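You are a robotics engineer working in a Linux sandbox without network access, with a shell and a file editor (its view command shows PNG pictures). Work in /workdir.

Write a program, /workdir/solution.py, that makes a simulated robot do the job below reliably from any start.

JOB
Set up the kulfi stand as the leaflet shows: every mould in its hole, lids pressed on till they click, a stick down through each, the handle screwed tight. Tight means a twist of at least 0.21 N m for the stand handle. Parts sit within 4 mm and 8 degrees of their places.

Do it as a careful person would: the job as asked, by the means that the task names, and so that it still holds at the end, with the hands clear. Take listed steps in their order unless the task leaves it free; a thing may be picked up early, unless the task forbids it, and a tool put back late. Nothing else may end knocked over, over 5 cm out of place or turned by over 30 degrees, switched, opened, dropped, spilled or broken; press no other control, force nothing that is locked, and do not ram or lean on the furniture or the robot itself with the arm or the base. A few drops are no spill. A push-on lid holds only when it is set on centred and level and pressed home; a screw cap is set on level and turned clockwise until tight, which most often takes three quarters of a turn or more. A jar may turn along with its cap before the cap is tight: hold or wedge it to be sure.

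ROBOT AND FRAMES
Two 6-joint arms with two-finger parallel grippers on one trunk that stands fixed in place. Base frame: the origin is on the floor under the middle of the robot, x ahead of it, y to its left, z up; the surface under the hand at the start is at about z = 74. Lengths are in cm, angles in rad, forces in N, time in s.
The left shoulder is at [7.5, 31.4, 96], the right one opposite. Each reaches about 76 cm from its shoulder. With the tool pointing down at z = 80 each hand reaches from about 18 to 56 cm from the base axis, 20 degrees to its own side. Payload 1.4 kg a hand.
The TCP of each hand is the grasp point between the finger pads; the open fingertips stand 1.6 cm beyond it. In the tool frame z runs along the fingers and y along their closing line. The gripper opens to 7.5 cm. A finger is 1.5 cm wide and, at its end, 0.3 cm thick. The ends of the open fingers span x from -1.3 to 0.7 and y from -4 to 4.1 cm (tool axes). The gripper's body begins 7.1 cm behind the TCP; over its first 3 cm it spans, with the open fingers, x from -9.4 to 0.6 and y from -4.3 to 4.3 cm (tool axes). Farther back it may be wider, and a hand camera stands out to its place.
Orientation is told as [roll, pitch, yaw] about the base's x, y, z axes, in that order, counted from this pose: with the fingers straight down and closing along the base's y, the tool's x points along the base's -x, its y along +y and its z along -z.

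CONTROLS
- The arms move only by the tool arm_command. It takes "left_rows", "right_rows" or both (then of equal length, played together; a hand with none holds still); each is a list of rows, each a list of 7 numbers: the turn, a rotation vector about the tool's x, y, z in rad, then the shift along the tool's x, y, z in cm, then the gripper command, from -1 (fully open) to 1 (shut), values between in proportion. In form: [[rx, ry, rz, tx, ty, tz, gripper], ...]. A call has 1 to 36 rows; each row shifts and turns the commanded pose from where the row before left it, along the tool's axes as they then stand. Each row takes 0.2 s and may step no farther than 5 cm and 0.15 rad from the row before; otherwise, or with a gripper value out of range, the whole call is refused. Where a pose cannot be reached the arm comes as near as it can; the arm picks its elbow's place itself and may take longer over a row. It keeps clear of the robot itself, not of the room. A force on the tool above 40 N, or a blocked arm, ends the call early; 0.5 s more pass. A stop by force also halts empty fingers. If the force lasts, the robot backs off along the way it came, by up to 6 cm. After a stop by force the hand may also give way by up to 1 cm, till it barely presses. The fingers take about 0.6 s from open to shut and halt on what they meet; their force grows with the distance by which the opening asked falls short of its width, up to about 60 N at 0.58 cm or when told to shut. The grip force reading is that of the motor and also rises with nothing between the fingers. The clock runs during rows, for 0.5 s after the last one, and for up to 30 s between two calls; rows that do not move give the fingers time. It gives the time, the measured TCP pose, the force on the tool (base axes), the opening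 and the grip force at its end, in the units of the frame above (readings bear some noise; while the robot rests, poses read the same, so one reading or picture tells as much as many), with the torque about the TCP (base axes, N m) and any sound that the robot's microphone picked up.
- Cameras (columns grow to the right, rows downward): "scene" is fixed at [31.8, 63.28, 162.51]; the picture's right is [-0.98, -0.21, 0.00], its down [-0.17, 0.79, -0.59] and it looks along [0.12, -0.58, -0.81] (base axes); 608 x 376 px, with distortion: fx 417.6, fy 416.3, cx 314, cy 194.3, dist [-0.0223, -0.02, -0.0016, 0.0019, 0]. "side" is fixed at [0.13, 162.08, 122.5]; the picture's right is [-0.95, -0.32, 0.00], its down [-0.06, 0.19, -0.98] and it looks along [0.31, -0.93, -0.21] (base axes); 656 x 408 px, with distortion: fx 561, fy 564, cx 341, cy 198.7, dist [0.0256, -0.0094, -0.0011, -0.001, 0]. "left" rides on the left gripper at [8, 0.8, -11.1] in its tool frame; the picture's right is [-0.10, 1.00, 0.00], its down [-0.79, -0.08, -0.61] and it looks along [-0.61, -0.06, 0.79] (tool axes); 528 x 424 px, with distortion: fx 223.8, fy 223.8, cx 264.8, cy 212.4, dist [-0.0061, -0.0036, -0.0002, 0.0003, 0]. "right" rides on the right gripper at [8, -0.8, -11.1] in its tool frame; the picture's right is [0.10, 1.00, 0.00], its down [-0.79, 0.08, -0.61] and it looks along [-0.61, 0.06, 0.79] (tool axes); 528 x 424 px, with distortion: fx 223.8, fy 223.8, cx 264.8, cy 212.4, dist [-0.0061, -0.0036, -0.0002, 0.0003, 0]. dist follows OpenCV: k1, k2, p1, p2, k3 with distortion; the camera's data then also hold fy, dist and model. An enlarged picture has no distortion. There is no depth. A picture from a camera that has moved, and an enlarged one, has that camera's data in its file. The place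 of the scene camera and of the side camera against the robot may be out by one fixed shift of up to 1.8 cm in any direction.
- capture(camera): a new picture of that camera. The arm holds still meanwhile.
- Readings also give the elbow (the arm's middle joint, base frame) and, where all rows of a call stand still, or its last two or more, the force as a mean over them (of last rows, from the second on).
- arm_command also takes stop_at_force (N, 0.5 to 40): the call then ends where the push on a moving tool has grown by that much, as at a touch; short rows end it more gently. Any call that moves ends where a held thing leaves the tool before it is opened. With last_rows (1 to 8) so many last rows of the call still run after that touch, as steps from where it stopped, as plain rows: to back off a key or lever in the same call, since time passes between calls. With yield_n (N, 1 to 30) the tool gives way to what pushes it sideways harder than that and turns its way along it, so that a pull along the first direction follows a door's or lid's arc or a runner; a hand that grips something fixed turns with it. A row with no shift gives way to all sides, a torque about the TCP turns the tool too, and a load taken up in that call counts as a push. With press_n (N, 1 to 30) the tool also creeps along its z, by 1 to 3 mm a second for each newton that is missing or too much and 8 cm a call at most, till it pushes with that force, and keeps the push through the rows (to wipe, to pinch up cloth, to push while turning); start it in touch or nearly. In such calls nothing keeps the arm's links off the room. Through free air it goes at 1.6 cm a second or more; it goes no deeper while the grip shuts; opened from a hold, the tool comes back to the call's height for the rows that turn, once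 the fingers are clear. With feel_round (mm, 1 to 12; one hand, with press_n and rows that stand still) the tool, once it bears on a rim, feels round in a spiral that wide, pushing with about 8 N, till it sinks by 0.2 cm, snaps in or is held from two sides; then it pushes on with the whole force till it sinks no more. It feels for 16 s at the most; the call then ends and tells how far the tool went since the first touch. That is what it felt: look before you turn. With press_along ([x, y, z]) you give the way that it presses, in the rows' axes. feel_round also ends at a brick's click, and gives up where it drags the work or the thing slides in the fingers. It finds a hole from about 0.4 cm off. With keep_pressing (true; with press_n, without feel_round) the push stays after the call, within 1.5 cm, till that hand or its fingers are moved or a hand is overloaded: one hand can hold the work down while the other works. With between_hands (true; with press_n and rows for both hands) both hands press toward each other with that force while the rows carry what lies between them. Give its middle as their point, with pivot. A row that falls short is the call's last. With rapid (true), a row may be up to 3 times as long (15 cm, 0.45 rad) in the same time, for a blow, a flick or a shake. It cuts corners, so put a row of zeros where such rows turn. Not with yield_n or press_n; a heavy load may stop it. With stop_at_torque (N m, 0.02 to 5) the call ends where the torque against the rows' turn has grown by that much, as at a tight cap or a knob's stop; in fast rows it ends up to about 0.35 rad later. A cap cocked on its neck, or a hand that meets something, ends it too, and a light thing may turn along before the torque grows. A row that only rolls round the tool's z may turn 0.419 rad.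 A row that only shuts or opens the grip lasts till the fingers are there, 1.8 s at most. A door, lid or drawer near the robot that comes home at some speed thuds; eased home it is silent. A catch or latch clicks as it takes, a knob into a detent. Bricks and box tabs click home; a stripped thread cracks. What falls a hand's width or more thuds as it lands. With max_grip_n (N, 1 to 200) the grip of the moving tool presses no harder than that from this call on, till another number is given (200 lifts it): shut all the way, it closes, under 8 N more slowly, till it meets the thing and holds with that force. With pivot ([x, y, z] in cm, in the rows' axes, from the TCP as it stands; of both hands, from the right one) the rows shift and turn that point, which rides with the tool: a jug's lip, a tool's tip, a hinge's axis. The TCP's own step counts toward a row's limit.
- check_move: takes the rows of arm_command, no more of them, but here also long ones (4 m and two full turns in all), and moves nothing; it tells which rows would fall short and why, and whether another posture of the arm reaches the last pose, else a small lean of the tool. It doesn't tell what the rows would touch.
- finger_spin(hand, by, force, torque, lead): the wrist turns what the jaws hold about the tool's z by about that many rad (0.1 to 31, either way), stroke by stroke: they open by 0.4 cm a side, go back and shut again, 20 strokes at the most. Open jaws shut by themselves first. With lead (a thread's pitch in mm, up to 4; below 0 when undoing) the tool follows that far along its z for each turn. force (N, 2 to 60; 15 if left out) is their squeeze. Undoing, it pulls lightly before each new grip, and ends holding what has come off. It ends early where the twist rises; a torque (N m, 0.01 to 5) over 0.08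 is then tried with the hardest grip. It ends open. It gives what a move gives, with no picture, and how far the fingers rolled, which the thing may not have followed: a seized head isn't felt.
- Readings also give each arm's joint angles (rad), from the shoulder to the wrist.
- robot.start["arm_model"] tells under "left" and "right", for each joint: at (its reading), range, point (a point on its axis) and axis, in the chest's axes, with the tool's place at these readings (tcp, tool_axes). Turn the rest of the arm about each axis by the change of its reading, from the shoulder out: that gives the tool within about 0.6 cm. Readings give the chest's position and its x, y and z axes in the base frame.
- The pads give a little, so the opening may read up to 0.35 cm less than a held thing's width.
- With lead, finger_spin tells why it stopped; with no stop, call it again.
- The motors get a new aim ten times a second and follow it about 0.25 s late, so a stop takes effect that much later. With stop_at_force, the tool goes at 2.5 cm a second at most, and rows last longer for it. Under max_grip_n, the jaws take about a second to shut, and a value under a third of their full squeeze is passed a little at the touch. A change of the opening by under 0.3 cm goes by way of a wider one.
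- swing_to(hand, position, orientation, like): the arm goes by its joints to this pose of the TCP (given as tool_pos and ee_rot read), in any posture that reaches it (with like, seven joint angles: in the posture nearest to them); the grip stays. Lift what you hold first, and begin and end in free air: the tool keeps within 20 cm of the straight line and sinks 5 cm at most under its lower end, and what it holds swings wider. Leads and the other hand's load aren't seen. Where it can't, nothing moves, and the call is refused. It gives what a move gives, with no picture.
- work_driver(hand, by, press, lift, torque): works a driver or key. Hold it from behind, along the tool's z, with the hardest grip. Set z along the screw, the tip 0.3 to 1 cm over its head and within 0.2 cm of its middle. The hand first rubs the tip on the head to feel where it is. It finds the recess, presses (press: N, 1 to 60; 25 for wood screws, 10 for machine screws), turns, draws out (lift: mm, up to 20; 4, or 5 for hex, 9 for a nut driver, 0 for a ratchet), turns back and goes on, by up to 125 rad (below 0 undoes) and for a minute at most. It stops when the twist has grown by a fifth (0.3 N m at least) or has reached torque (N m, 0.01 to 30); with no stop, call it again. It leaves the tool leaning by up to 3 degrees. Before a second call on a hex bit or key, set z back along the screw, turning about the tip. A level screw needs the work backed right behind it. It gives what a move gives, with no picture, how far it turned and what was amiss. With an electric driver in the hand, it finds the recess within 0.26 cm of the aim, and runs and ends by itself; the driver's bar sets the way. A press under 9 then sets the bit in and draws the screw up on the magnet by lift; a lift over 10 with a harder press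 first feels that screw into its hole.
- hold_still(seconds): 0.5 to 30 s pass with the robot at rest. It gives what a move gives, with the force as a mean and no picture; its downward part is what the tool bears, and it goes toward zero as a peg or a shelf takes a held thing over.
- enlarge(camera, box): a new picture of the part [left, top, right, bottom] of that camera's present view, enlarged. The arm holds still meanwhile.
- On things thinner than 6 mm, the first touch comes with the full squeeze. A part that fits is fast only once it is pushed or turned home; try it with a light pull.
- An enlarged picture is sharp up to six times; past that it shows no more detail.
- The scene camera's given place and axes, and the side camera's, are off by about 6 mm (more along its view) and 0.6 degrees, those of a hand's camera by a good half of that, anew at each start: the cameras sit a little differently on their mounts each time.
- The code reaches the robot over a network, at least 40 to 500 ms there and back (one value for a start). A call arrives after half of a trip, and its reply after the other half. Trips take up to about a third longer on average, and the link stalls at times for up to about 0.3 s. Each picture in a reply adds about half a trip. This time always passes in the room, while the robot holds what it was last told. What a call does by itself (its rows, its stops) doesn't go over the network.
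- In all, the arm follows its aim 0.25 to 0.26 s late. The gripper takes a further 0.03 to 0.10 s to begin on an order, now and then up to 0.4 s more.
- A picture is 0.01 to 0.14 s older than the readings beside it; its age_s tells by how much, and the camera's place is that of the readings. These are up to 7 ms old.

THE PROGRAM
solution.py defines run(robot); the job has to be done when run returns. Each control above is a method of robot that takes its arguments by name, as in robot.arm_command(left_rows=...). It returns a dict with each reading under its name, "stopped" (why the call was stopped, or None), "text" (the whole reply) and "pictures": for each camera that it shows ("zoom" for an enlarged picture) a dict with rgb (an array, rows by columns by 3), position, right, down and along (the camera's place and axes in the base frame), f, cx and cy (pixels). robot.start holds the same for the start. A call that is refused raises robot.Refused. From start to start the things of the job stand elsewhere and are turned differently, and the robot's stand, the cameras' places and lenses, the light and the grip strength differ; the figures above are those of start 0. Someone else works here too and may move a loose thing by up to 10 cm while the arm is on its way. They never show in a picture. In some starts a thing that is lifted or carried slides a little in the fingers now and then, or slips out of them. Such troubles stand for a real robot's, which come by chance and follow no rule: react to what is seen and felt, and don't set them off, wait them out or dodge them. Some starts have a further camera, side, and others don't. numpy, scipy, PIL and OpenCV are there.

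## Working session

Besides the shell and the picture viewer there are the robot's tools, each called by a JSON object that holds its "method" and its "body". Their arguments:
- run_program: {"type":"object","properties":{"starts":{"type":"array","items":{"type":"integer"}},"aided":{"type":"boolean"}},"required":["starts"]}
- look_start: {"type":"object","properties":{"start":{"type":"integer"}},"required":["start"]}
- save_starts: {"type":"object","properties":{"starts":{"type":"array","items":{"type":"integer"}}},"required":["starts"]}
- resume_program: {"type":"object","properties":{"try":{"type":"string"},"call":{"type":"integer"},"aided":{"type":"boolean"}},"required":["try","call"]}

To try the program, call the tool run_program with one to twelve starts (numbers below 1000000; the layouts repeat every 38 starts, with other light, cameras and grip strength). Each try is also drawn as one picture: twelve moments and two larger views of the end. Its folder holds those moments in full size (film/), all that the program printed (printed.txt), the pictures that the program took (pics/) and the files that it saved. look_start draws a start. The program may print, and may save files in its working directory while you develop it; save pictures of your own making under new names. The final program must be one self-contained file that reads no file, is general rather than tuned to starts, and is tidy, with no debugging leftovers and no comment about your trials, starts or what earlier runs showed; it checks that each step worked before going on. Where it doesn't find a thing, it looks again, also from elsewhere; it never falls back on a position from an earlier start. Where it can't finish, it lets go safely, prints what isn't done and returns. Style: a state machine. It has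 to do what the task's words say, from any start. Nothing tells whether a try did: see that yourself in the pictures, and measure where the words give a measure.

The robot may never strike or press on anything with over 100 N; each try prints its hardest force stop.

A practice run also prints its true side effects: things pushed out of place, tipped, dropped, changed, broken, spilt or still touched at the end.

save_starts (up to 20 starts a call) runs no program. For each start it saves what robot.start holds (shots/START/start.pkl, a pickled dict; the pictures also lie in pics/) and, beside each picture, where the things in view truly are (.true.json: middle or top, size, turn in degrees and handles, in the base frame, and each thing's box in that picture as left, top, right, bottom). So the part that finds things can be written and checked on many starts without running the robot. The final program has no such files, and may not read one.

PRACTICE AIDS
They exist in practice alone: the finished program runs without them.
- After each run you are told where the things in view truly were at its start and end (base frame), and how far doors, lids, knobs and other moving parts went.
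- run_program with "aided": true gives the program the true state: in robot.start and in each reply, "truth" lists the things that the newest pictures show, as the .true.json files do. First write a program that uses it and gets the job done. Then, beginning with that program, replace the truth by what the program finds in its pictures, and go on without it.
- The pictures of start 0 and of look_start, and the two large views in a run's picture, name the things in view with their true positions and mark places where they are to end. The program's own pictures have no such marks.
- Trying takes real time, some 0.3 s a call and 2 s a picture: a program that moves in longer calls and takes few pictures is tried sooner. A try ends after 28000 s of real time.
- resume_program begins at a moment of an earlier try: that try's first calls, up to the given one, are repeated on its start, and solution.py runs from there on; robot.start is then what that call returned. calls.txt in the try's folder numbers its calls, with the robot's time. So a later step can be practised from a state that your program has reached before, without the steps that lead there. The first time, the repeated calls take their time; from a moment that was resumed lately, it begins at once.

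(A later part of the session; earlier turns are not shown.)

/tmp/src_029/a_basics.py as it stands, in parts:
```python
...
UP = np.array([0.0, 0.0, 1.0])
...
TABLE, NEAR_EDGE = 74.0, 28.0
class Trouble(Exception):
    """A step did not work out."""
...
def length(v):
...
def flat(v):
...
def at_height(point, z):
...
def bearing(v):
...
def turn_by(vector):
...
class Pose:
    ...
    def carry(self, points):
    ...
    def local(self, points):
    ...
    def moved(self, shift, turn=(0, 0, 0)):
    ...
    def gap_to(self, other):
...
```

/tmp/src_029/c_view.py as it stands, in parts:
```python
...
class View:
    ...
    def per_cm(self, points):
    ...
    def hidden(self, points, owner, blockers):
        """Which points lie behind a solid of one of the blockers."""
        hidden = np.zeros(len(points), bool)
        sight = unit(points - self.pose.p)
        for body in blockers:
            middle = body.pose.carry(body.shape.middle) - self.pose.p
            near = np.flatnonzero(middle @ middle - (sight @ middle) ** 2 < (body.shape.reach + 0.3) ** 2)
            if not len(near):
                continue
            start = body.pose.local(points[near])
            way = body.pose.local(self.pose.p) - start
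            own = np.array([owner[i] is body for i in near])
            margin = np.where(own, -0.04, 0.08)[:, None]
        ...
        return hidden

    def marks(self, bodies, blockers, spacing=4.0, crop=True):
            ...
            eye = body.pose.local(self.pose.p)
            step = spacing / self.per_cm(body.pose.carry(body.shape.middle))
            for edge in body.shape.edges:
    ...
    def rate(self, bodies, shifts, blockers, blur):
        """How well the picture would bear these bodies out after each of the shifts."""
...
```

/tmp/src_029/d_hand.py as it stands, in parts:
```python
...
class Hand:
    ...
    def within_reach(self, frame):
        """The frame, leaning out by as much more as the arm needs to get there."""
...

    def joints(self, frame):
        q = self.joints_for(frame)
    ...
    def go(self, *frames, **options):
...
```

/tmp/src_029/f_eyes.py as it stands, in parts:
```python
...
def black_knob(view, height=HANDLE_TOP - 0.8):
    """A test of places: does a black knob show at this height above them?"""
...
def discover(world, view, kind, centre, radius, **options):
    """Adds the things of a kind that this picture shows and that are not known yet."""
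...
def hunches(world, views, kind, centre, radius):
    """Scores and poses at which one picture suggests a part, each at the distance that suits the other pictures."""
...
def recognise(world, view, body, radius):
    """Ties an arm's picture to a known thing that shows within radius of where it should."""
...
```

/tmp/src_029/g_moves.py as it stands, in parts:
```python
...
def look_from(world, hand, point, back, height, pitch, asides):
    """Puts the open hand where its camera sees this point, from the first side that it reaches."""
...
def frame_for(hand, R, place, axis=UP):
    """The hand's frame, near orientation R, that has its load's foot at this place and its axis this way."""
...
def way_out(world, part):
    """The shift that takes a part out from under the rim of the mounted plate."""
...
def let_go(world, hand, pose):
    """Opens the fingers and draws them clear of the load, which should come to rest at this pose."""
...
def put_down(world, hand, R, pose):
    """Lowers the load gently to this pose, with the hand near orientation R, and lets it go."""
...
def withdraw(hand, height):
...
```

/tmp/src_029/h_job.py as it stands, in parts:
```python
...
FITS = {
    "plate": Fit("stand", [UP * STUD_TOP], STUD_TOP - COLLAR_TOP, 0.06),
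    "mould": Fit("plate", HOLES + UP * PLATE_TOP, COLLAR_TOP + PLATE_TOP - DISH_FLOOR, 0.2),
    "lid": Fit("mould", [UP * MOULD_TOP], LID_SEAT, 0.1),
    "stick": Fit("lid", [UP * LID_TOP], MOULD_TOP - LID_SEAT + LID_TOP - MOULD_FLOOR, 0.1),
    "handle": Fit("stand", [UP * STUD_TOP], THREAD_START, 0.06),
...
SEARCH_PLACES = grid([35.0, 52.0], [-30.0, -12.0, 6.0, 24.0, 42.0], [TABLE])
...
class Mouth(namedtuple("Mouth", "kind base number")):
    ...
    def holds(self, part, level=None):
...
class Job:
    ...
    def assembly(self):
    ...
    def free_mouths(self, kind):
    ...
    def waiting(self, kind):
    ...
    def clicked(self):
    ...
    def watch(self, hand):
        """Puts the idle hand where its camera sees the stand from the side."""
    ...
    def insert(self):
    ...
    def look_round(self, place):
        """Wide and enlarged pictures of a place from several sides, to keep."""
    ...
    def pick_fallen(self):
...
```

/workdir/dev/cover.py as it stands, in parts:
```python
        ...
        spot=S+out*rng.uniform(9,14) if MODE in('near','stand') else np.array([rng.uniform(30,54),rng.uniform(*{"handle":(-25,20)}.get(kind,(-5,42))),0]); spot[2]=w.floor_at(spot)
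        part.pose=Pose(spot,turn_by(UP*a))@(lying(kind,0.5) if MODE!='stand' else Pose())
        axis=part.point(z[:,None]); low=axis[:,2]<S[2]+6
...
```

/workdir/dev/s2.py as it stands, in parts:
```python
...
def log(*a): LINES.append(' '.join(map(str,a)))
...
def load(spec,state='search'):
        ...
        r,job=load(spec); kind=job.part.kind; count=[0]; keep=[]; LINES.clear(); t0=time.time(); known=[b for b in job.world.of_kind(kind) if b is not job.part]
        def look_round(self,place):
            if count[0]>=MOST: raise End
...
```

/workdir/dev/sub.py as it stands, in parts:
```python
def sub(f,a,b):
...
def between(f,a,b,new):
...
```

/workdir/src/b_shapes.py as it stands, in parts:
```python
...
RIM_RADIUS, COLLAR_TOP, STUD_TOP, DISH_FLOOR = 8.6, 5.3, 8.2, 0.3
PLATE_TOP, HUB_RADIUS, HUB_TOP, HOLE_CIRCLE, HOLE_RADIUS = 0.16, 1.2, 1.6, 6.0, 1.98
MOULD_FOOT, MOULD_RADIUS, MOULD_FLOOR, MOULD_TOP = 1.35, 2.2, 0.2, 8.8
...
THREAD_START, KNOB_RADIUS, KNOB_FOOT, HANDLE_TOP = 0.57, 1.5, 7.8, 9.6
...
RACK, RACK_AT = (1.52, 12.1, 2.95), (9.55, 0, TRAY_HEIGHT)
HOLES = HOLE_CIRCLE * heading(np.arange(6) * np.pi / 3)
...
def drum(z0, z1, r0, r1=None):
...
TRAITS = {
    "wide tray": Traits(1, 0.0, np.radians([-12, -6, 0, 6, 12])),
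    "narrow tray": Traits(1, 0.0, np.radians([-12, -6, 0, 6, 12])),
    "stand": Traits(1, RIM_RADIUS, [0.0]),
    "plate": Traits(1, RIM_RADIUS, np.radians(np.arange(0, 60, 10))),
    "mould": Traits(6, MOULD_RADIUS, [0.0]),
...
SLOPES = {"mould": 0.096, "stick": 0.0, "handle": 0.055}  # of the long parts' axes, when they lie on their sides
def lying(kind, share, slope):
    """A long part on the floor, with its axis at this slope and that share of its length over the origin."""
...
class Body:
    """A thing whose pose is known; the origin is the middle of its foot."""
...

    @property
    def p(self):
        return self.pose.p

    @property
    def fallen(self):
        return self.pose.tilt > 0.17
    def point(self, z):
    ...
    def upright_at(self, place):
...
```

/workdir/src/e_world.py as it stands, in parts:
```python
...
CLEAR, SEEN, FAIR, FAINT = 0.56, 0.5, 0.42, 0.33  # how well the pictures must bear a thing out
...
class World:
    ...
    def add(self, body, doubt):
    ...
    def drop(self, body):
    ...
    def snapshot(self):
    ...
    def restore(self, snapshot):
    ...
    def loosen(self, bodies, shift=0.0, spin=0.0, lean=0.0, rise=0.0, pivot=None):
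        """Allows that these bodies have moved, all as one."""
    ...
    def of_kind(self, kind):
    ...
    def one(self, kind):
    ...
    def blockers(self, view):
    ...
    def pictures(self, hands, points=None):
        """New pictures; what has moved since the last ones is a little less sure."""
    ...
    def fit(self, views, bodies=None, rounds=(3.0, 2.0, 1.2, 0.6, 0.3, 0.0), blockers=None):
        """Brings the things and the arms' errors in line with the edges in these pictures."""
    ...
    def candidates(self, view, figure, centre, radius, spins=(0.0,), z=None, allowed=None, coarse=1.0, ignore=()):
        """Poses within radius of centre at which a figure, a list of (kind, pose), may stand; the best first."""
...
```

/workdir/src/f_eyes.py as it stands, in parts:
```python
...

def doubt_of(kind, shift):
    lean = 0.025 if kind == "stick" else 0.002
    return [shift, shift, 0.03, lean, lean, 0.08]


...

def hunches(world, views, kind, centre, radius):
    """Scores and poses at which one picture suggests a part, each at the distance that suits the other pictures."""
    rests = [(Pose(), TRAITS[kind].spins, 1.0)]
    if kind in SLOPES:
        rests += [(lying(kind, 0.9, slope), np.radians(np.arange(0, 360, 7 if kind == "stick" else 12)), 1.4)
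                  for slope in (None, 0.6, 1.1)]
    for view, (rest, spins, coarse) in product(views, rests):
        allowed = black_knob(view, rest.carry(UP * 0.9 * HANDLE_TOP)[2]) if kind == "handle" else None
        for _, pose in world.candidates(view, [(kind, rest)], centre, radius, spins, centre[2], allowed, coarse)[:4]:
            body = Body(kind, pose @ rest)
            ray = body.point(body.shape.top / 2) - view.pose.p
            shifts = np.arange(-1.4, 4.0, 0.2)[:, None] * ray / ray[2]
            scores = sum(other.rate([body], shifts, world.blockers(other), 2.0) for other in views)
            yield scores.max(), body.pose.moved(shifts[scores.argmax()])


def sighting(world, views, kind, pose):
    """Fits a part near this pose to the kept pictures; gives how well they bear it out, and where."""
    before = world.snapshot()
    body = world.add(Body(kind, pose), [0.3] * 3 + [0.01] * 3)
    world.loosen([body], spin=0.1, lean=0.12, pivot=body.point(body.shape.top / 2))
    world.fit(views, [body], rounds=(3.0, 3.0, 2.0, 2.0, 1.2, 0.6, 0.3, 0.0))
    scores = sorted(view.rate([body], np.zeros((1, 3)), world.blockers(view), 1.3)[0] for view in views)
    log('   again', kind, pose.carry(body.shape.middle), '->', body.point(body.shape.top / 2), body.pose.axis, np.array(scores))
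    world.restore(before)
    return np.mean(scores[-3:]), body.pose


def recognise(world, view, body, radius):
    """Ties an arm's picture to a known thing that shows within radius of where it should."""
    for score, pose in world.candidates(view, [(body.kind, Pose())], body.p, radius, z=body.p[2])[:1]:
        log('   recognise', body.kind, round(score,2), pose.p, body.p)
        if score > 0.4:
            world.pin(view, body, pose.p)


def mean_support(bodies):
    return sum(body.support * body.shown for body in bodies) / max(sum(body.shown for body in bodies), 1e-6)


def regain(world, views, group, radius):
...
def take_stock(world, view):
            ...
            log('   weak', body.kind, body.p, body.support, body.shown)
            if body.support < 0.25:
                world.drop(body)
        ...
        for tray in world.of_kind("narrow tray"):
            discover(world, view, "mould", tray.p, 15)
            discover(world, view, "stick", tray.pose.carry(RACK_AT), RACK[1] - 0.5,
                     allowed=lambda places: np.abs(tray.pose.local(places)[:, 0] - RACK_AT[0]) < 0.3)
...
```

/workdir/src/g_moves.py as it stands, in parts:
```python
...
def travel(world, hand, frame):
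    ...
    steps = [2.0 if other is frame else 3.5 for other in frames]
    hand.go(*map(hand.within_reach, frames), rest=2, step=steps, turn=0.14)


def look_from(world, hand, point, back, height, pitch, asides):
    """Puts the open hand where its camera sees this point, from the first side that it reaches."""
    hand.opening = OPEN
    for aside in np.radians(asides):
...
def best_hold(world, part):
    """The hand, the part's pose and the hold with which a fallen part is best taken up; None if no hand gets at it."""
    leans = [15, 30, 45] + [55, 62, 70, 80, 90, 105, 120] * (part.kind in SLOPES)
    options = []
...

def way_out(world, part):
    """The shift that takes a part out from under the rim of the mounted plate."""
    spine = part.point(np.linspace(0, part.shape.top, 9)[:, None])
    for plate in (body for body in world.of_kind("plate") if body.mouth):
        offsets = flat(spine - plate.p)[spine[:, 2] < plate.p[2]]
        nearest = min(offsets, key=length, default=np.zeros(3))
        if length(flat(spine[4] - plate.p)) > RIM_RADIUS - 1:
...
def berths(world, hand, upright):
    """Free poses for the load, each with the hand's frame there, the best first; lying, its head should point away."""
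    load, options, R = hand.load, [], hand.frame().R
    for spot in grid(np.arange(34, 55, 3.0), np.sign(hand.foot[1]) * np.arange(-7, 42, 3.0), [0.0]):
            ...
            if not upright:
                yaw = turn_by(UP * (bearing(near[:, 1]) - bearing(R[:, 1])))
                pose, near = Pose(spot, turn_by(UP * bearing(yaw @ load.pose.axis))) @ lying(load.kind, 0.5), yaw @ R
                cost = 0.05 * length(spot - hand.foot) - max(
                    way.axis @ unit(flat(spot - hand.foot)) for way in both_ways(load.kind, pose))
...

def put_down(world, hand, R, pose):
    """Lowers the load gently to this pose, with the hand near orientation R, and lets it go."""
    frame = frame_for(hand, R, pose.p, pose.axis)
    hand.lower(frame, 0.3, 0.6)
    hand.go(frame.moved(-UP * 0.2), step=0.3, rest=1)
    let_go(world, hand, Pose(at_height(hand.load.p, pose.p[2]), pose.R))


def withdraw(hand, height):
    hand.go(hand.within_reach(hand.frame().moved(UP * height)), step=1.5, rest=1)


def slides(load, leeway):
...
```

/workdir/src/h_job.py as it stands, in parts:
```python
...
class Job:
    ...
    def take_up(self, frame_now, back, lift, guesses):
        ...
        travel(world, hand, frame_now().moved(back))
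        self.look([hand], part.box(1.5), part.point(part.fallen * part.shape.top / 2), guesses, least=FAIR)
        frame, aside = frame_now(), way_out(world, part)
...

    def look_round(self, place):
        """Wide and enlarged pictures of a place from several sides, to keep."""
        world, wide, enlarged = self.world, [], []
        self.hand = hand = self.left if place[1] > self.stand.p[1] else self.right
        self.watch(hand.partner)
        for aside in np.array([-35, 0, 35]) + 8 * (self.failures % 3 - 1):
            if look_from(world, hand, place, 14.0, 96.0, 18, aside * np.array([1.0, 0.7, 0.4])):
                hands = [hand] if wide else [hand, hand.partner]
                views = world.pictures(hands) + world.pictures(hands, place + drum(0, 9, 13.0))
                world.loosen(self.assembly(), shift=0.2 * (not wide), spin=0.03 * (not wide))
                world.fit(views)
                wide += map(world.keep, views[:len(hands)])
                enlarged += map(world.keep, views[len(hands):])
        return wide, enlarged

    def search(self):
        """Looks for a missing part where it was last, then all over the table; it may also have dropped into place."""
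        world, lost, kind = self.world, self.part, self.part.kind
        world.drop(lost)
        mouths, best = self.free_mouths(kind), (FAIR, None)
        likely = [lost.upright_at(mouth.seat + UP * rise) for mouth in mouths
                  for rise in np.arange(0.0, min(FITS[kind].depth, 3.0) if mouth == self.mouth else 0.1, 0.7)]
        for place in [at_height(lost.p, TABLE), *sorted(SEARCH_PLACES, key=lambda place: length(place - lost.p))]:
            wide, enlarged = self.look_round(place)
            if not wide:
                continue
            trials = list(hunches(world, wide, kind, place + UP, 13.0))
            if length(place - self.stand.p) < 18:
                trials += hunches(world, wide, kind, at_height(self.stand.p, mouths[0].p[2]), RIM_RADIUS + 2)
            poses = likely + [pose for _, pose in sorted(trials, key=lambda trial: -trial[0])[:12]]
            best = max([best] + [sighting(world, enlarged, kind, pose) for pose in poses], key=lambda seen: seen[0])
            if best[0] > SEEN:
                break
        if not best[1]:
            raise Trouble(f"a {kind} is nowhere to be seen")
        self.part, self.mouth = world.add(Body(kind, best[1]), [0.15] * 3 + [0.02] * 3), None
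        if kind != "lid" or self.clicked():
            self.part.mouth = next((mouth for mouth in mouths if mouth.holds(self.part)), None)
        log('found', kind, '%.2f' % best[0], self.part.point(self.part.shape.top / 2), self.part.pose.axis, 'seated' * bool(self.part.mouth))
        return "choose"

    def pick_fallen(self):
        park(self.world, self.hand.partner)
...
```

```bash
cd /workdir; export OMP_NUM_THREADS=1; python - <<'E'
import sys; sys.path.insert(0,'dev')
from sub import sub, between
B,D,E_,F,G,H=('b_shapes.py','d_hand.py','e_world.py','f_eyes.py','g_moves.py','h_job.py')
between(F,'def hunches(','def recognise(','''def hunches(world, views, kind, centre, radius):
    """The poses that single pictures suggest for a part, each at the distance that suits the others; the best first."""
    rests, found = [(Pose(), TRAITS[kind].spins, 1.0)], []
    for slope in (SLOPES[kind], 0.6, 1.1, -0.75, -np.pi / 2) if kind in SLOPES else ():
        count = np.ceil((52 if kind == "stick" else 30) * np.cos(slope))
        rests.append((lying(kind, 0.9, slope), 2 * np.pi * np.arange(count) / count, 1.4))
    for view, (rest, spins, coarse) in product(views, rests):
        allowed = black_knob(view, rest.carry(UP * 0.9 * HANDLE_TOP)[2]) if kind == "handle" else None
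        for _, pose in world.candidates(view, [(kind, rest)], centre, radius, spins, centre[2], allowed, coarse)[:4]:
            body = Body(kind, pose @ rest)
            ray = body.middle - view.pose.p
            shifts = np.arange(-1.4, 3.0, 0.2)[:, None] * ray / ray[2]
            scores = sum(other.rate([body], shifts, world.blockers(other), 2.0) for other in views)
            found.append(Sighting(scores.max(), body.pose.moved(shifts[scores.argmax()])))
    return [hunch.pose for hunch in sorted(found, key=lambda hunch: -hunch.score)[:12]]


def sighting(world, views, kind, pose):
    """Fits a part near this pose to the kept pictures."""
    before = world.snapshot()
    body = world.add(Body(kind, pose), [0.3] * 3 + [0.01] * 3)
    world.loosen([body], spin=0.1, lean=0.12, pivot=body.middle)
    world.fit(views, [body], rounds=(3.0, 3.0, 2.0, 2.0, 1.2, 0.6, 0.3, 0.0))
    scores = sorted(view.rate([body], np.zeros((1, 3)), world.blockers(view), 1.3)[0] for view in views)
    log('   again', kind, pose.carry(body.shape.middle), '->', body.middle, body.pose.axis, np.array(scores))
    world.restore(before)
    return Sighting(np.mean(scores[-3:]), body.pose)


def sightings(world, views, kind, poses):
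    """The distinct parts that fits from these poses bear out. A gleam can mislead a fit, so each is redone from beside."""
    found = []
    for seen in sorted((sighting(world, views, kind, pose) for pose in poses), key=lambda seen: -seen.score):
        middle = Body(kind, seen.pose).middle
        if seen.score > FAIR and all(length(middle - Body(kind, other.pose).middle) > 3.5 for other in found):
            beside = [sighting(world, views, kind, seen.pose.moved(shift)) for shift in HOLES / 8]
            found.append(max([seen] + beside, key=lambda seen: seen.score))
    return found


''')
sub(F,'''}


def doubt_of(''','''}
Sighting = namedtuple("Sighting", "score pose")


def doubt_of(''')
sub(F,'''            discover(world, view, "mould", tray.p, 15)
''','''            discover(world, view, "mould", tray.p, 15,
                     allowed=lambda places: tray.pose.local(places)[:, 0] < RACK_AT[0] - RACK[0] - MOULD_FOOT)
''')
sub(F,'if body.support < 0.25:','if body.support < FAINT:')
sub(B,'''    @property
    def fallen(self):''','''    @property
    def middle(self):
        return self.pose.carry(self.shape.middle)

    @property
    def fallen(self):''')
sub(G,'''    hand.go(*map(hand.within_reach, frames), rest=2, step=steps, turn=0.14)
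''','''    hand.go(*map(hand.within_reach, frames), rest=2, step=steps, turn=0.14)
    if hand.astray():
        log('   ASTRAY', hand.command.gap_to(hand.reading))
        hand.command = hand.reading
        hand.go(hand.within_reach(frame), rest=2, step=1.0)
''')
sub(D,'''    def joints(self, frame):''','''    def astray(self):
        """In free air: whether the robot's aim has parted from the sum of the rows, as it may after a row fell short."""
        gap = self.command.gap_to(self.reading)
        return length(gap[:3]) > 1.0 or length(gap[3:]) > 0.035

    def joints(self, frame):''')
sub(G,'[55, 62, 70, 80, 90, 105, 120]','[55, 62, 70, 80, 90, 105, 120, 135]')
between(G,'def way_out(','    spine = ','''def way_out(world, part):
    """The shift that centres a plate's hole on the post that it is over, or takes a part from under the plate's rim."""
    if part.kind == "plate":
        offsets = flat(world.one("stand").p - part.pose.carry(HOLES))
        return next((offset for offset in offsets if length(offset) < HOLE_RADIUS), np.zeros(3))
''')
sub(G,'''                yaw = turn_by(UP * (bearing(near[:, 1]) - bearing(R[:, 1])))
                pose, near = Pose(spot, turn_by(UP * bearing(yaw @ load.pose.axis))) @ lying(load.kind, 0.5), yaw @ R
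''','''                pose = Pose(spot, turn_by(UP * bearing(near @ load.in_hand.axis))) @ lying(load.kind, 0.5, SLOPES[load.kind])
''')
sub(G,'load, options, R = hand.load, [], hand.frame().R','load, options = hand.load, []')
between(G,'def put_down(','def withdraw(','''def put_down(world, hand, R, pose):
    """Lowers the load gently to this pose, or till something bears it, with the hand near orientation R; lets it go."""
    frame = frame_for(hand, R, pose.p, pose.axis)
    for height in np.arange(3.2, -0.5, -0.5):
        hand.go(frame.moved(UP * height), step=0.3)
        log('     down', round(height, 2), hand.load.p - pose.p)
        if hand.load.p[2] - pose.p[2] > height + 0.8:
            break
    let_go(world, hand, Pose(at_height(hand.load.p, pose.p[2]), pose.R))


''')
between(H,'    def look_round(','    def pick_fallen(','''    def look_round(self, place):
        """Wide and enlarged pictures of a place from several sides, to keep; moulds that they disprove are missing too."""
        world, wide, enlarged = self.world, [], []
        self.hand = hand = self.left if place[1] > self.stand.p[1] else self.right
        self.watch(hand.partner)
        for aside in np.array([-35, 0, 35]) + 8 * (self.failures % 3 - 1):
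            if look_from(world, hand, place, 14.0, 96.0, 18, aside * np.array([1.0, 0.7, 0.4])):
                hands = [hand] if wide else [hand, hand.partner]
                views = world.pictures(hands) + world.pictures(hands, place + drum(0, 9, 13.0))
                world.loosen(self.assembly(), shift=0.2 * (not wide), spin=0.03 * (not wide))
                world.fit(views)
                for mould in self.waiting("mould"):
                    log('   still', mould.p, round(mould.support, 2), round(mould.shown))
                    if mould.shown > 40 and mould.support < 0.25:
                        log('gone', mould.p, mould.support, mould.shown)
                        world.drop(mould)
                wide += map(world.keep, views[:len(hands)])
                enlarged += map(world.keep, views[len(hands):])
        return wide, enlarged

    def scour(self, lost):
        """Sightings of parts like the lost one, zone by zone: where it was last, then all over the table."""
        world, kind, top = self.world, lost.kind, self.stand.p + UP * MOULD_TOP
        likely = [lost.upright_at(mouth.seat + UP * rise) for mouth in self.free_mouths(kind)
                  for rise in np.arange(0.0, min(FITS[kind].depth, 3.0) if mouth == self.mouth else 0.1, 0.7)]
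        for place in [at_height(lost.p, TABLE), *sorted(SEARCH_PLACES, key=lambda place: length(place - lost.p))]:
            wide, enlarged = self.look_round(place)
            zones = [(place + UP, 13.0)] if wide else []
            if wide and length(place - self.stand.p) < 18:
                yield sightings(world, enlarged, kind, likely)
                zones += [(self.stand.p + UP * COLLAR_TOP, RIM_RADIUS + 2), (top, RIM_RADIUS + 2)]
            for centre, radius in zones:
                yield sightings(world, enlarged, kind, hunches(world, wide, kind, centre, radius))

    def search(self):
        """Looks for a missing part, which may stand, lie or lean anywhere, or have dropped into place."""
        world, kind, found = self.world, self.part.kind, []
        world.drop(self.part)
        for more in self.scour(self.part):
            found = sorted(found + more, key=lambda seen: -seen.score)
            if found and found[0].score > CLEAR:
                break
        found = [seen for seen in found if seen.score > CLEAR] or [seen for seen in found[:1] if seen.score > SEEN]
        if not found:
            self.failures += 2
            raise Trouble(f"a {kind} is nowhere to be seen")
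        for seen in found[:TRAITS[kind].count - len(world.of_kind(kind))]:
            self.part, self.mouth = world.add(Body(kind, seen.pose), [0.15] * 3 + [0.02] * 3), None
            if kind != "lid" or self.clicked():
                self.part.mouth = next((mouth for mouth in self.free_mouths(kind) if mouth.holds(self.part)), None)
            log('found', kind, '%.2f' % seen.score, self.part.middle, self.part.pose.axis, 'seated' * bool(self.part.mouth))
        return "choose"

''')
sub(H,'part.point(part.fallen * part.shape.top / 2)','part.middle if part.fallen else part.p')
sub('c_view.py','body.pose.carry(body.shape.middle) - self.pose.p','body.middle - self.pose.p')
sub('c_view.py','self.per_cm(body.pose.carry(body.shape.middle))','self.per_cm(body.middle)')
E
sed -i 's/lying(kind,0.5)/lying(kind,0.5,SLOPES[kind])/' dev/cover.py
(python dev/s2.py 58:110 60:583 66:563 57:129 > /tmp/a.txt 2>&1 &  python dev/s2.py 61:125 57:90 58:154 63:114 > /tmp/b.txt 2>&1; wait); cut -c1-170 /tmp/a.txt /tmp/b.txt
```

```text
58:110 mould choose 40s lost [([46.0, 15.3, 75.7], 83), ([45.0, 40.2, 79.6], 0)]
      found mould 0.74 [45.79 15.61 75.79] [ 0.79 -0.6   0.12] 
60:583 handle choose 29s lost []
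      found handle 0.71 [34.9   5.65 82.82] [-0.8   0.3   0.52] 
66:563 handle End() 46s lost []
57:129 mould choose 38s lost [([48.4, 10.0, 78.6], 135), ([45.9, 48.0, 76.4], 94), ([41.7, 36.5, 77.0], 83), ([45.7, 29.4, 77.0], 83)]
      gone [46.23 23.74 75.19] -0.06680779581479976 313.09999999999997
      gone [46.28 32.01 75.19] 0.006736977972788502 116.30000000000001
      gone [46.32 40.34 75.2 ] -0.012034212660207383 56.69999999999998
      found mould 0.79 [49.49  9.99 78.65] [ 0.68  0.19 -0.71] 
61:125 mould choose 41s lost [([41.1, 16.4, 79.3], 140)]
      found mould 0.77 [40.97 16.33 79.42] [ 0.51  0.42 -0.75] 
57:90 mould choose 41s lost [([44.8, 19.9, 76.9], 83), ([45.9, 48.0, 76.4], 94), ([41.7, 36.5, 77.0], 83), ([45.7, 29.4, 77.0], 83)]
      gone [46.25 23.74 75.2 ] -0.06417365743904081 277.09999999999997
      gone [46.3  32.01 75.2 ] -0.06775273286560443 143.29999999999998
      gone [46.34 40.34 75.2 ] -0.0939183620362455 54.39999999999999
      found mould 0.85 [45.89 19.85 77.06] [0.43 0.9  0.1 ] 
58:154 mould choose 43s lost [([45.0, 40.2, 79.6], 0), ([45.0, 29.0, 79.6], 0)]
      found mould 0.79 [44.81 40.6  79.62] [0.01 0.   1.  ] 
      found mould 0.77 [44.83 29.27 79.6 ] [0. 0. 1.] 
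63:114 mould choose 66s lost [([39.8, 1.9, 83.8], 0)]
      found mould 0.79 [40.23  2.26 83.93] [-0. -0.  1.] 
```

```bash
cd /workdir; export OMP_NUM_THREADS=1; python - <<'E'
import sys; sys.path.insert(0,'dev')
from sub import sub, between
B,D,E_,F,G,H=('b_shapes.py','d_hand.py','e_world.py','f_eyes.py','g_moves.py','h_job.py')
sub(F,'''Sighting = namedtuple("Sighting", "score pose")
''','')
between(F,'def hunches(','def recognise(','''def best_first(bodies):
    return sorted(bodies, key=lambda body: -body.support)


def is_new(body, others):
    return all(length(body.middle - other.middle) > 3.5 for other in others)


def hunches(world, views, kind, centre, radius):
    """The poses that single pictures suggest for a part, each at the distance that suits the others; the best first."""
    rests, found = [(Pose(), TRAITS[kind].spins, 1.0)], []
    for slope in (SLOPES[kind], 0.6, 1.1, -0.75, -np.pi / 2) if kind in SLOPES else ():
        count = np.ceil((52 if kind == "stick" else 30) * np.cos(slope))
        rests.append((lying(kind, 0.9, slope), 2 * np.pi * np.arange(count) / count, 1.4))
    for view, (rest, spins, coarse) in product(views, rests):
        allowed = black_knob(view, rest.carry(UP * 0.9 * HANDLE_TOP)[2]) if kind == "handle" else None
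        for _, pose in world.candidates(view, [(kind, rest)], centre, radius, spins, centre[2], allowed, coarse)[:4]:
            body = Body(kind, pose @ rest)
            ray = body.middle - view.pose.p
            shifts = np.arange(-1.4, 3.0, 0.2)[:, None] * ray / ray[2]
            scores = sum(other.rate([body], shifts, world.blockers(other), 2.0) for other in views)
            body.pose, body.support = body.pose.moved(shifts[scores.argmax()]), scores.max()
            found.append(body)
    log('   hunches', centre, ' '.join('%.2f' % b.support for b in best_first(found)[:12]))
    return [body.pose for body in best_first(found)[:12]]


def sighting(world, views, kind, pose):
    """A part, fitted to the kept pictures from this pose."""
    before = world.snapshot()
    body = world.add(Body(kind, pose), [0.3] * 3 + [0.01] * 3)
    world.loosen([body], spin=0.1, lean=0.12, pivot=body.middle)
    world.fit(views, [body], rounds=(3.0, 3.0, 2.0, 2.0, 1.2, 0.6, 0.3, 0.0))
    scores = sorted(view.rate([body], np.zeros((1, 3)), world.blockers(view), 1.3)[0] for view in views)
    log('   again', kind, pose.carry(body.shape.middle), '->', body.middle, body.pose.axis, np.array(scores))
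    world.restore(before)
    body.support = np.mean(scores[-3:])
    return body


def sightings(world, views, kind, poses):
    """The distinct parts that fits from these poses bear out. A gleam can mislead a fit, so each is redone from beside."""
    found = []
    for body in best_first(sighting(world, views, kind, pose) for pose in poses):
        if body.support > FAINT and is_new(body, found):
            beside = [sighting(world, views, kind, body.pose.moved(shift)) for shift in HOLES / 8]
            found.append(best_first([body] + beside)[0])
    return best_first(found)


''')
sub(H,'yield sightings(world, enlarged, kind, likely)','yield from sightings(world, enlarged, kind, likely)')
sub(H,'yield sightings(world, enlarged, kind, hunches','yield from sightings(world, enlarged, kind, hunches')
between(H,'    def search(','    def pick_fallen(','''    def adopt(self, part):
        """Takes a sighted part in among the known ones; a lid counts as seated only if it has clicked."""
        self.part, self.mouth = self.world.add(part, [0.15] * 3 + [0.02] * 3), None
        if part.kind != "lid" or self.clicked():
            part.mouth = next((mouth for mouth in self.free_mouths(part.kind) if mouth.holds(part)), None)
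        log('found', part.kind, '%.2f' % part.support, part.middle, part.pose.axis, 'seated' * bool(part.mouth))
        return part

    def search(self):
        """Looks for the missing parts of a kind, which may stand, lie or lean anywhere, or have dropped into place."""
        world, kind, found, doubtful = self.world, self.part.kind, [], []
        world.drop(self.part)
        for part in self.scour(self.part):
            if part.support > CLEAR and is_new(part, found):
                found.append(self.adopt(part))
            elif part.support > SEEN:
                doubtful.append(part)
            if len(world.of_kind(kind)) == TRAITS[kind].count:
                break
        if not found and not doubtful:
            self.failures += 2
            raise Trouble(f"a {kind} is nowhere to be seen")
        if not found:
            self.adopt(best_first(doubtful)[0])
        return "choose"

''')
E
python dev/s2.py 66:563 v | cut -c1-170
```

```text
66:563 handle End() 47s lost []
      place [39.46  5.68 74.  ] 3s
         again handle [37.69  6.33 86.39] -> [37.74  6.28 86.3 ] [0.03 0.08 1.  ] [-0.    0.03  0.05  0.05]
         hunches [39.46  5.68 75.  ] 1.30 1.15 1.11 1.10 1.10 1.08 1.04 0.99 0.99 0.98 0.97 0.96
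         again handle [30.53 -0.56 75.13] -> [30.78 -0.56 74.98] [-0.04  1.    0.08] [-0.07  0.08  0.16  0.26]
         again handle [28.98  3.3  74.93] -> [29.22  3.61 75.  ] [ 0.47 -0.88  0.06] [0.11 0.23 0.24 0.33]
         again handle [28.17  0.53 77.94] -> [28.43  0.88 78.18] [ 0.23 -0.79  0.57] [-0.02  0.05  0.15  0.33]
         again handle [30.32  1.54 74.93] -> [30.33  1.81 74.95] [ 0.61 -0.79  0.01] [0.19 0.2  0.25 0.27]
         again handle [28.32  0.14 78.33] -> [28.42 -0.12 78.66] [-0.06  0.99  0.08] [0.02 0.15 0.23 0.33]
         again handle [30.21  4.25 78.4 ] -> [30.41  4.46 78.53] [ 0.04 -0.08 -1.  ] [-0.03  0.09  0.13  0.26]
         again handle [34.26 -4.   78.17] -> [34.22 -3.7  78.14] [-0.51  0.53 -0.67] [0.   0.07 0.15 0.17]
         again handle [30.21  3.62 78.4 ] -> [30.45  3.55 78.35] [ 0.03  0.07 -1.  ] [-0.01  0.04  0.05  0.13]
         again handle [27.83  9.35 80.  ] -> [28.01  9.22 79.99] [-0.01  0.    1.  ] [0.03 0.1  0.14 0.19]
         again handle [30.78 -0.74 78.93] -> [31.23 -0.7  78.91] [-0.43 -0.22  0.88] [0.01 0.04 0.09 0.22]
         again handle [29.8   0.24 79.13] -> [29.64  0.38 79.18] [-0.51 -0.02  0.86] [-0.06  0.03  0.04  0.17]
         again handle [29.39  2.14 79.14] -> [29.39  2.34 79.23] [-0.12 -0.8   0.59] [-0.01  0.04  0.05  0.17]
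         hunches [37.7   6.33 79.26] 1.44 1.31 1.17 1.17 1.16 1.10 1.06 0.99 0.98 0.96 0.96 0.96
         again handle [27.83 12.47 81.4 ] -> [27.78 12.53 81.29] [ 0.23 -0.81  0.54] [-0.    0.    0.16  0.17]
         again handle [34.42 14.45 81.4 ] -> [34.45 14.44 81.6 ] [ 0.04 -0.78  0.63] [0.04 0.21 0.23 0.35]
         again handle [34.46  7.9  85.83] -> [34.52  7.92 85.98] [ 0.51  0.56 -0.66] [-0.18 -0.01  0.02  0.03]
         again handle [35.78  7.78 81.6 ] -> [35.89  7.77 81.75] [-0.31  0.69  0.65] [0.3  0.31 0.39 0.42]
         again handle [33.92 13.71 82.  ] -> [33.62 13.52 82.3 ] [ 0.28 -0.74  0.61] [0.17 0.24 0.26 0.32]
         again handle [32.03 -0.55 82.99] -> [31.85 -0.37 82.91] [-0.98 -0.21  0.05] [-0.06  0.02  0.03  0.16]
         again handle [35.98 12.68 82.43] -> [35.98 12.68 82.49] [ 0.35  0.67 -0.66] [0.03 0.13 0.18 0.22]
         again handle [30.22  2.86 79.19] -> [30.54  2.86 79.22] [ 0.25 -0.97  0.05] [-0.03  0.02  0.03  0.05]
         again handle [34.33 12.1  83.23] -> [34.36 12.14 83.24] [ 0.11  0.76 -0.65] [0.06 0.11 0.17 0.3 ]
         again handle [31.77  9.27 82.23] -> [31.87  9.28 82.18] [ 0.52 -0.44 -0.73] [0.01 0.01 0.04 0.07]
         again handle [37.47  9.04 82.4 ] -> [37.42  9.06 82.52] [-0.81  0.1   0.58] [0.12 0.19 0.23 0.26]
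         again handle [32.88 14.45 82.43] -> [33.04 14.65 82.3 ] [ 0.3   0.68 -0.67] [0.02 0.06 0.07 0.13]
         again handle [36.64  7.77 81.75] -> [36.16  7.75 82.21] [-0.35  0.68  0.65] [0.35 0.38 0.4  0.46]
         again handle [36.26  8.41 81.75] -> [36.13  8.29 81.96] [-0.35  0.62  0.71] [0.16 0.27 0.28 0.38]
         again handle [35.51  8.41 81.75] -> [35.64  8.25 81.95] [-0.27  0.66  0.7 ] [0.17 0.24 0.33 0.45]
         again handle [35.14  7.77 81.75] -> [35.3   7.62 82.01] [-0.22  0.75  0.63] [0.13 0.15 0.33 0.39]
         again handle [35.51  7.12 81.75] -> [35.38  7.43 81.96] [-0.2   0.73  0.65] [0.12 0.17 0.3  0.34]
         again handle [36.26  7.12 81.75] -> [36.23  7.22 81.97] [-0.34  0.72  0.6 ] [0.31 0.32 0.34 0.4 ]
         hunches [37.67  6.34 82.76] 1.33 1.26 1.16 1.10 1.09 1.07 1.04 1.03 1.02 1.01 1.01 0.99
         again handle [36.96 -0.46 87.29] -> [37.07 -0.32 87.24] [-0.53 -0.21  0.82] [0.   0.05 0.08 0.18]
         again handle [33.09 12.64 87.96] -> [33.02 12.41 87.87] [-0.04 -0.04 -1.  ] [-0.01 -0.    0.1   0.11]
         again handle [53.23  2.93 85.1 ] -> [53.34  3.03 85.21] [-0.69  0.46  0.56] [0.   0.11 0.12 0.26]
         again handle [31.29 17.55 83.29] -> [31.37 17.53 83.32] [ 0.15 -0.99 -0.  ] [0.01 0.02 0.02 0.11]
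         again handle [31.34  6.51 82.89] -> [31.56  6.56 83.02] [-0.58  0.82 -0.05] [-0.03  0.03  0.08  0.09]
         again handle [33.16  6.21 84.49] -> [33.15  6.23 84.56] [-0.99  0.13 -0.04] [0.02 0.12 0.19 0.28]
         again handle [31.82 18.09 84.69] -> [31.87 18.24 84.81] [ 0.08 -0.99  0.09] [-0.01  0.    0.06  0.21]
         again handle [28.31  5.45 86.53] -> [28.29  5.58 86.72] [ 0.72 -0.   -0.7 ] [-0.    0.07  0.17  0.21]
         again handle [39.07 -1.23 86.89] -> [38.86 -1.   86.93] [ 0.09 -0.55  0.83] [0.   0.03 0.03 0.31]
         again handle [31.13  9.77 88.69] -> [31.28 10.07 88.57] [-0.06 -0.42  0.91] [0.01 0.08 0.13 0.22]
         again handle [36.76  2.92 85.3 ] -> [36.57  3.22 85.44] [-0.63  0.59  0.5 ] [-0.03  0.04  0.13  0.3 ]
         again handle [31.47  8.83 85.73] -> [31.44  8.81 85.97] [ 0.64  0.38 -0.67] [-0.01  0.01  0.03  0.14]
```

```bash
cd /workdir; wc -l src/*.py; ls dev; ls runs | tail -15
```

```text
  112 src/a_basics.py
  235 src/b_shapes.py
  136 src/c_view.py
  237 src/d_hand.py
  234 src/e_world.py
  190 src/f_eyes.py
  277 src/g_moves.py
  515 src/h_job.py
 1936 total
ba1.py
base.py
build.py
ck.py
core.py
cover.py
ctx.sh
drive.py
drop.py
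e1.py
e2.py
e3.py
e4.py
e5.py
e6.py
e7.py
e8.py
errfit.py
fing.py
found.py
fric.py
fric2.py
fric3.py
fric4.py
geo.py
harness.py
last.sh
mock.py
mont.py
o0.txt
o3.txt
play.py
poses0.pkl
poses3.pkl
poses9.pkl
replay.py
restate.py
s1.py
s2.py
showlog.py
sub.py
t1.py
t2.py
t3.py
t4.py
tr.py
tt.py
vis.py
x0.py
x1.py
x2.py
028_start66
028_start67
028_start68
029_start57
029_start58
029_start59
029_start60
029_start61
029_start62
029_start63
029_start64
029_start65
029_start66
029_start67
029_start68
```

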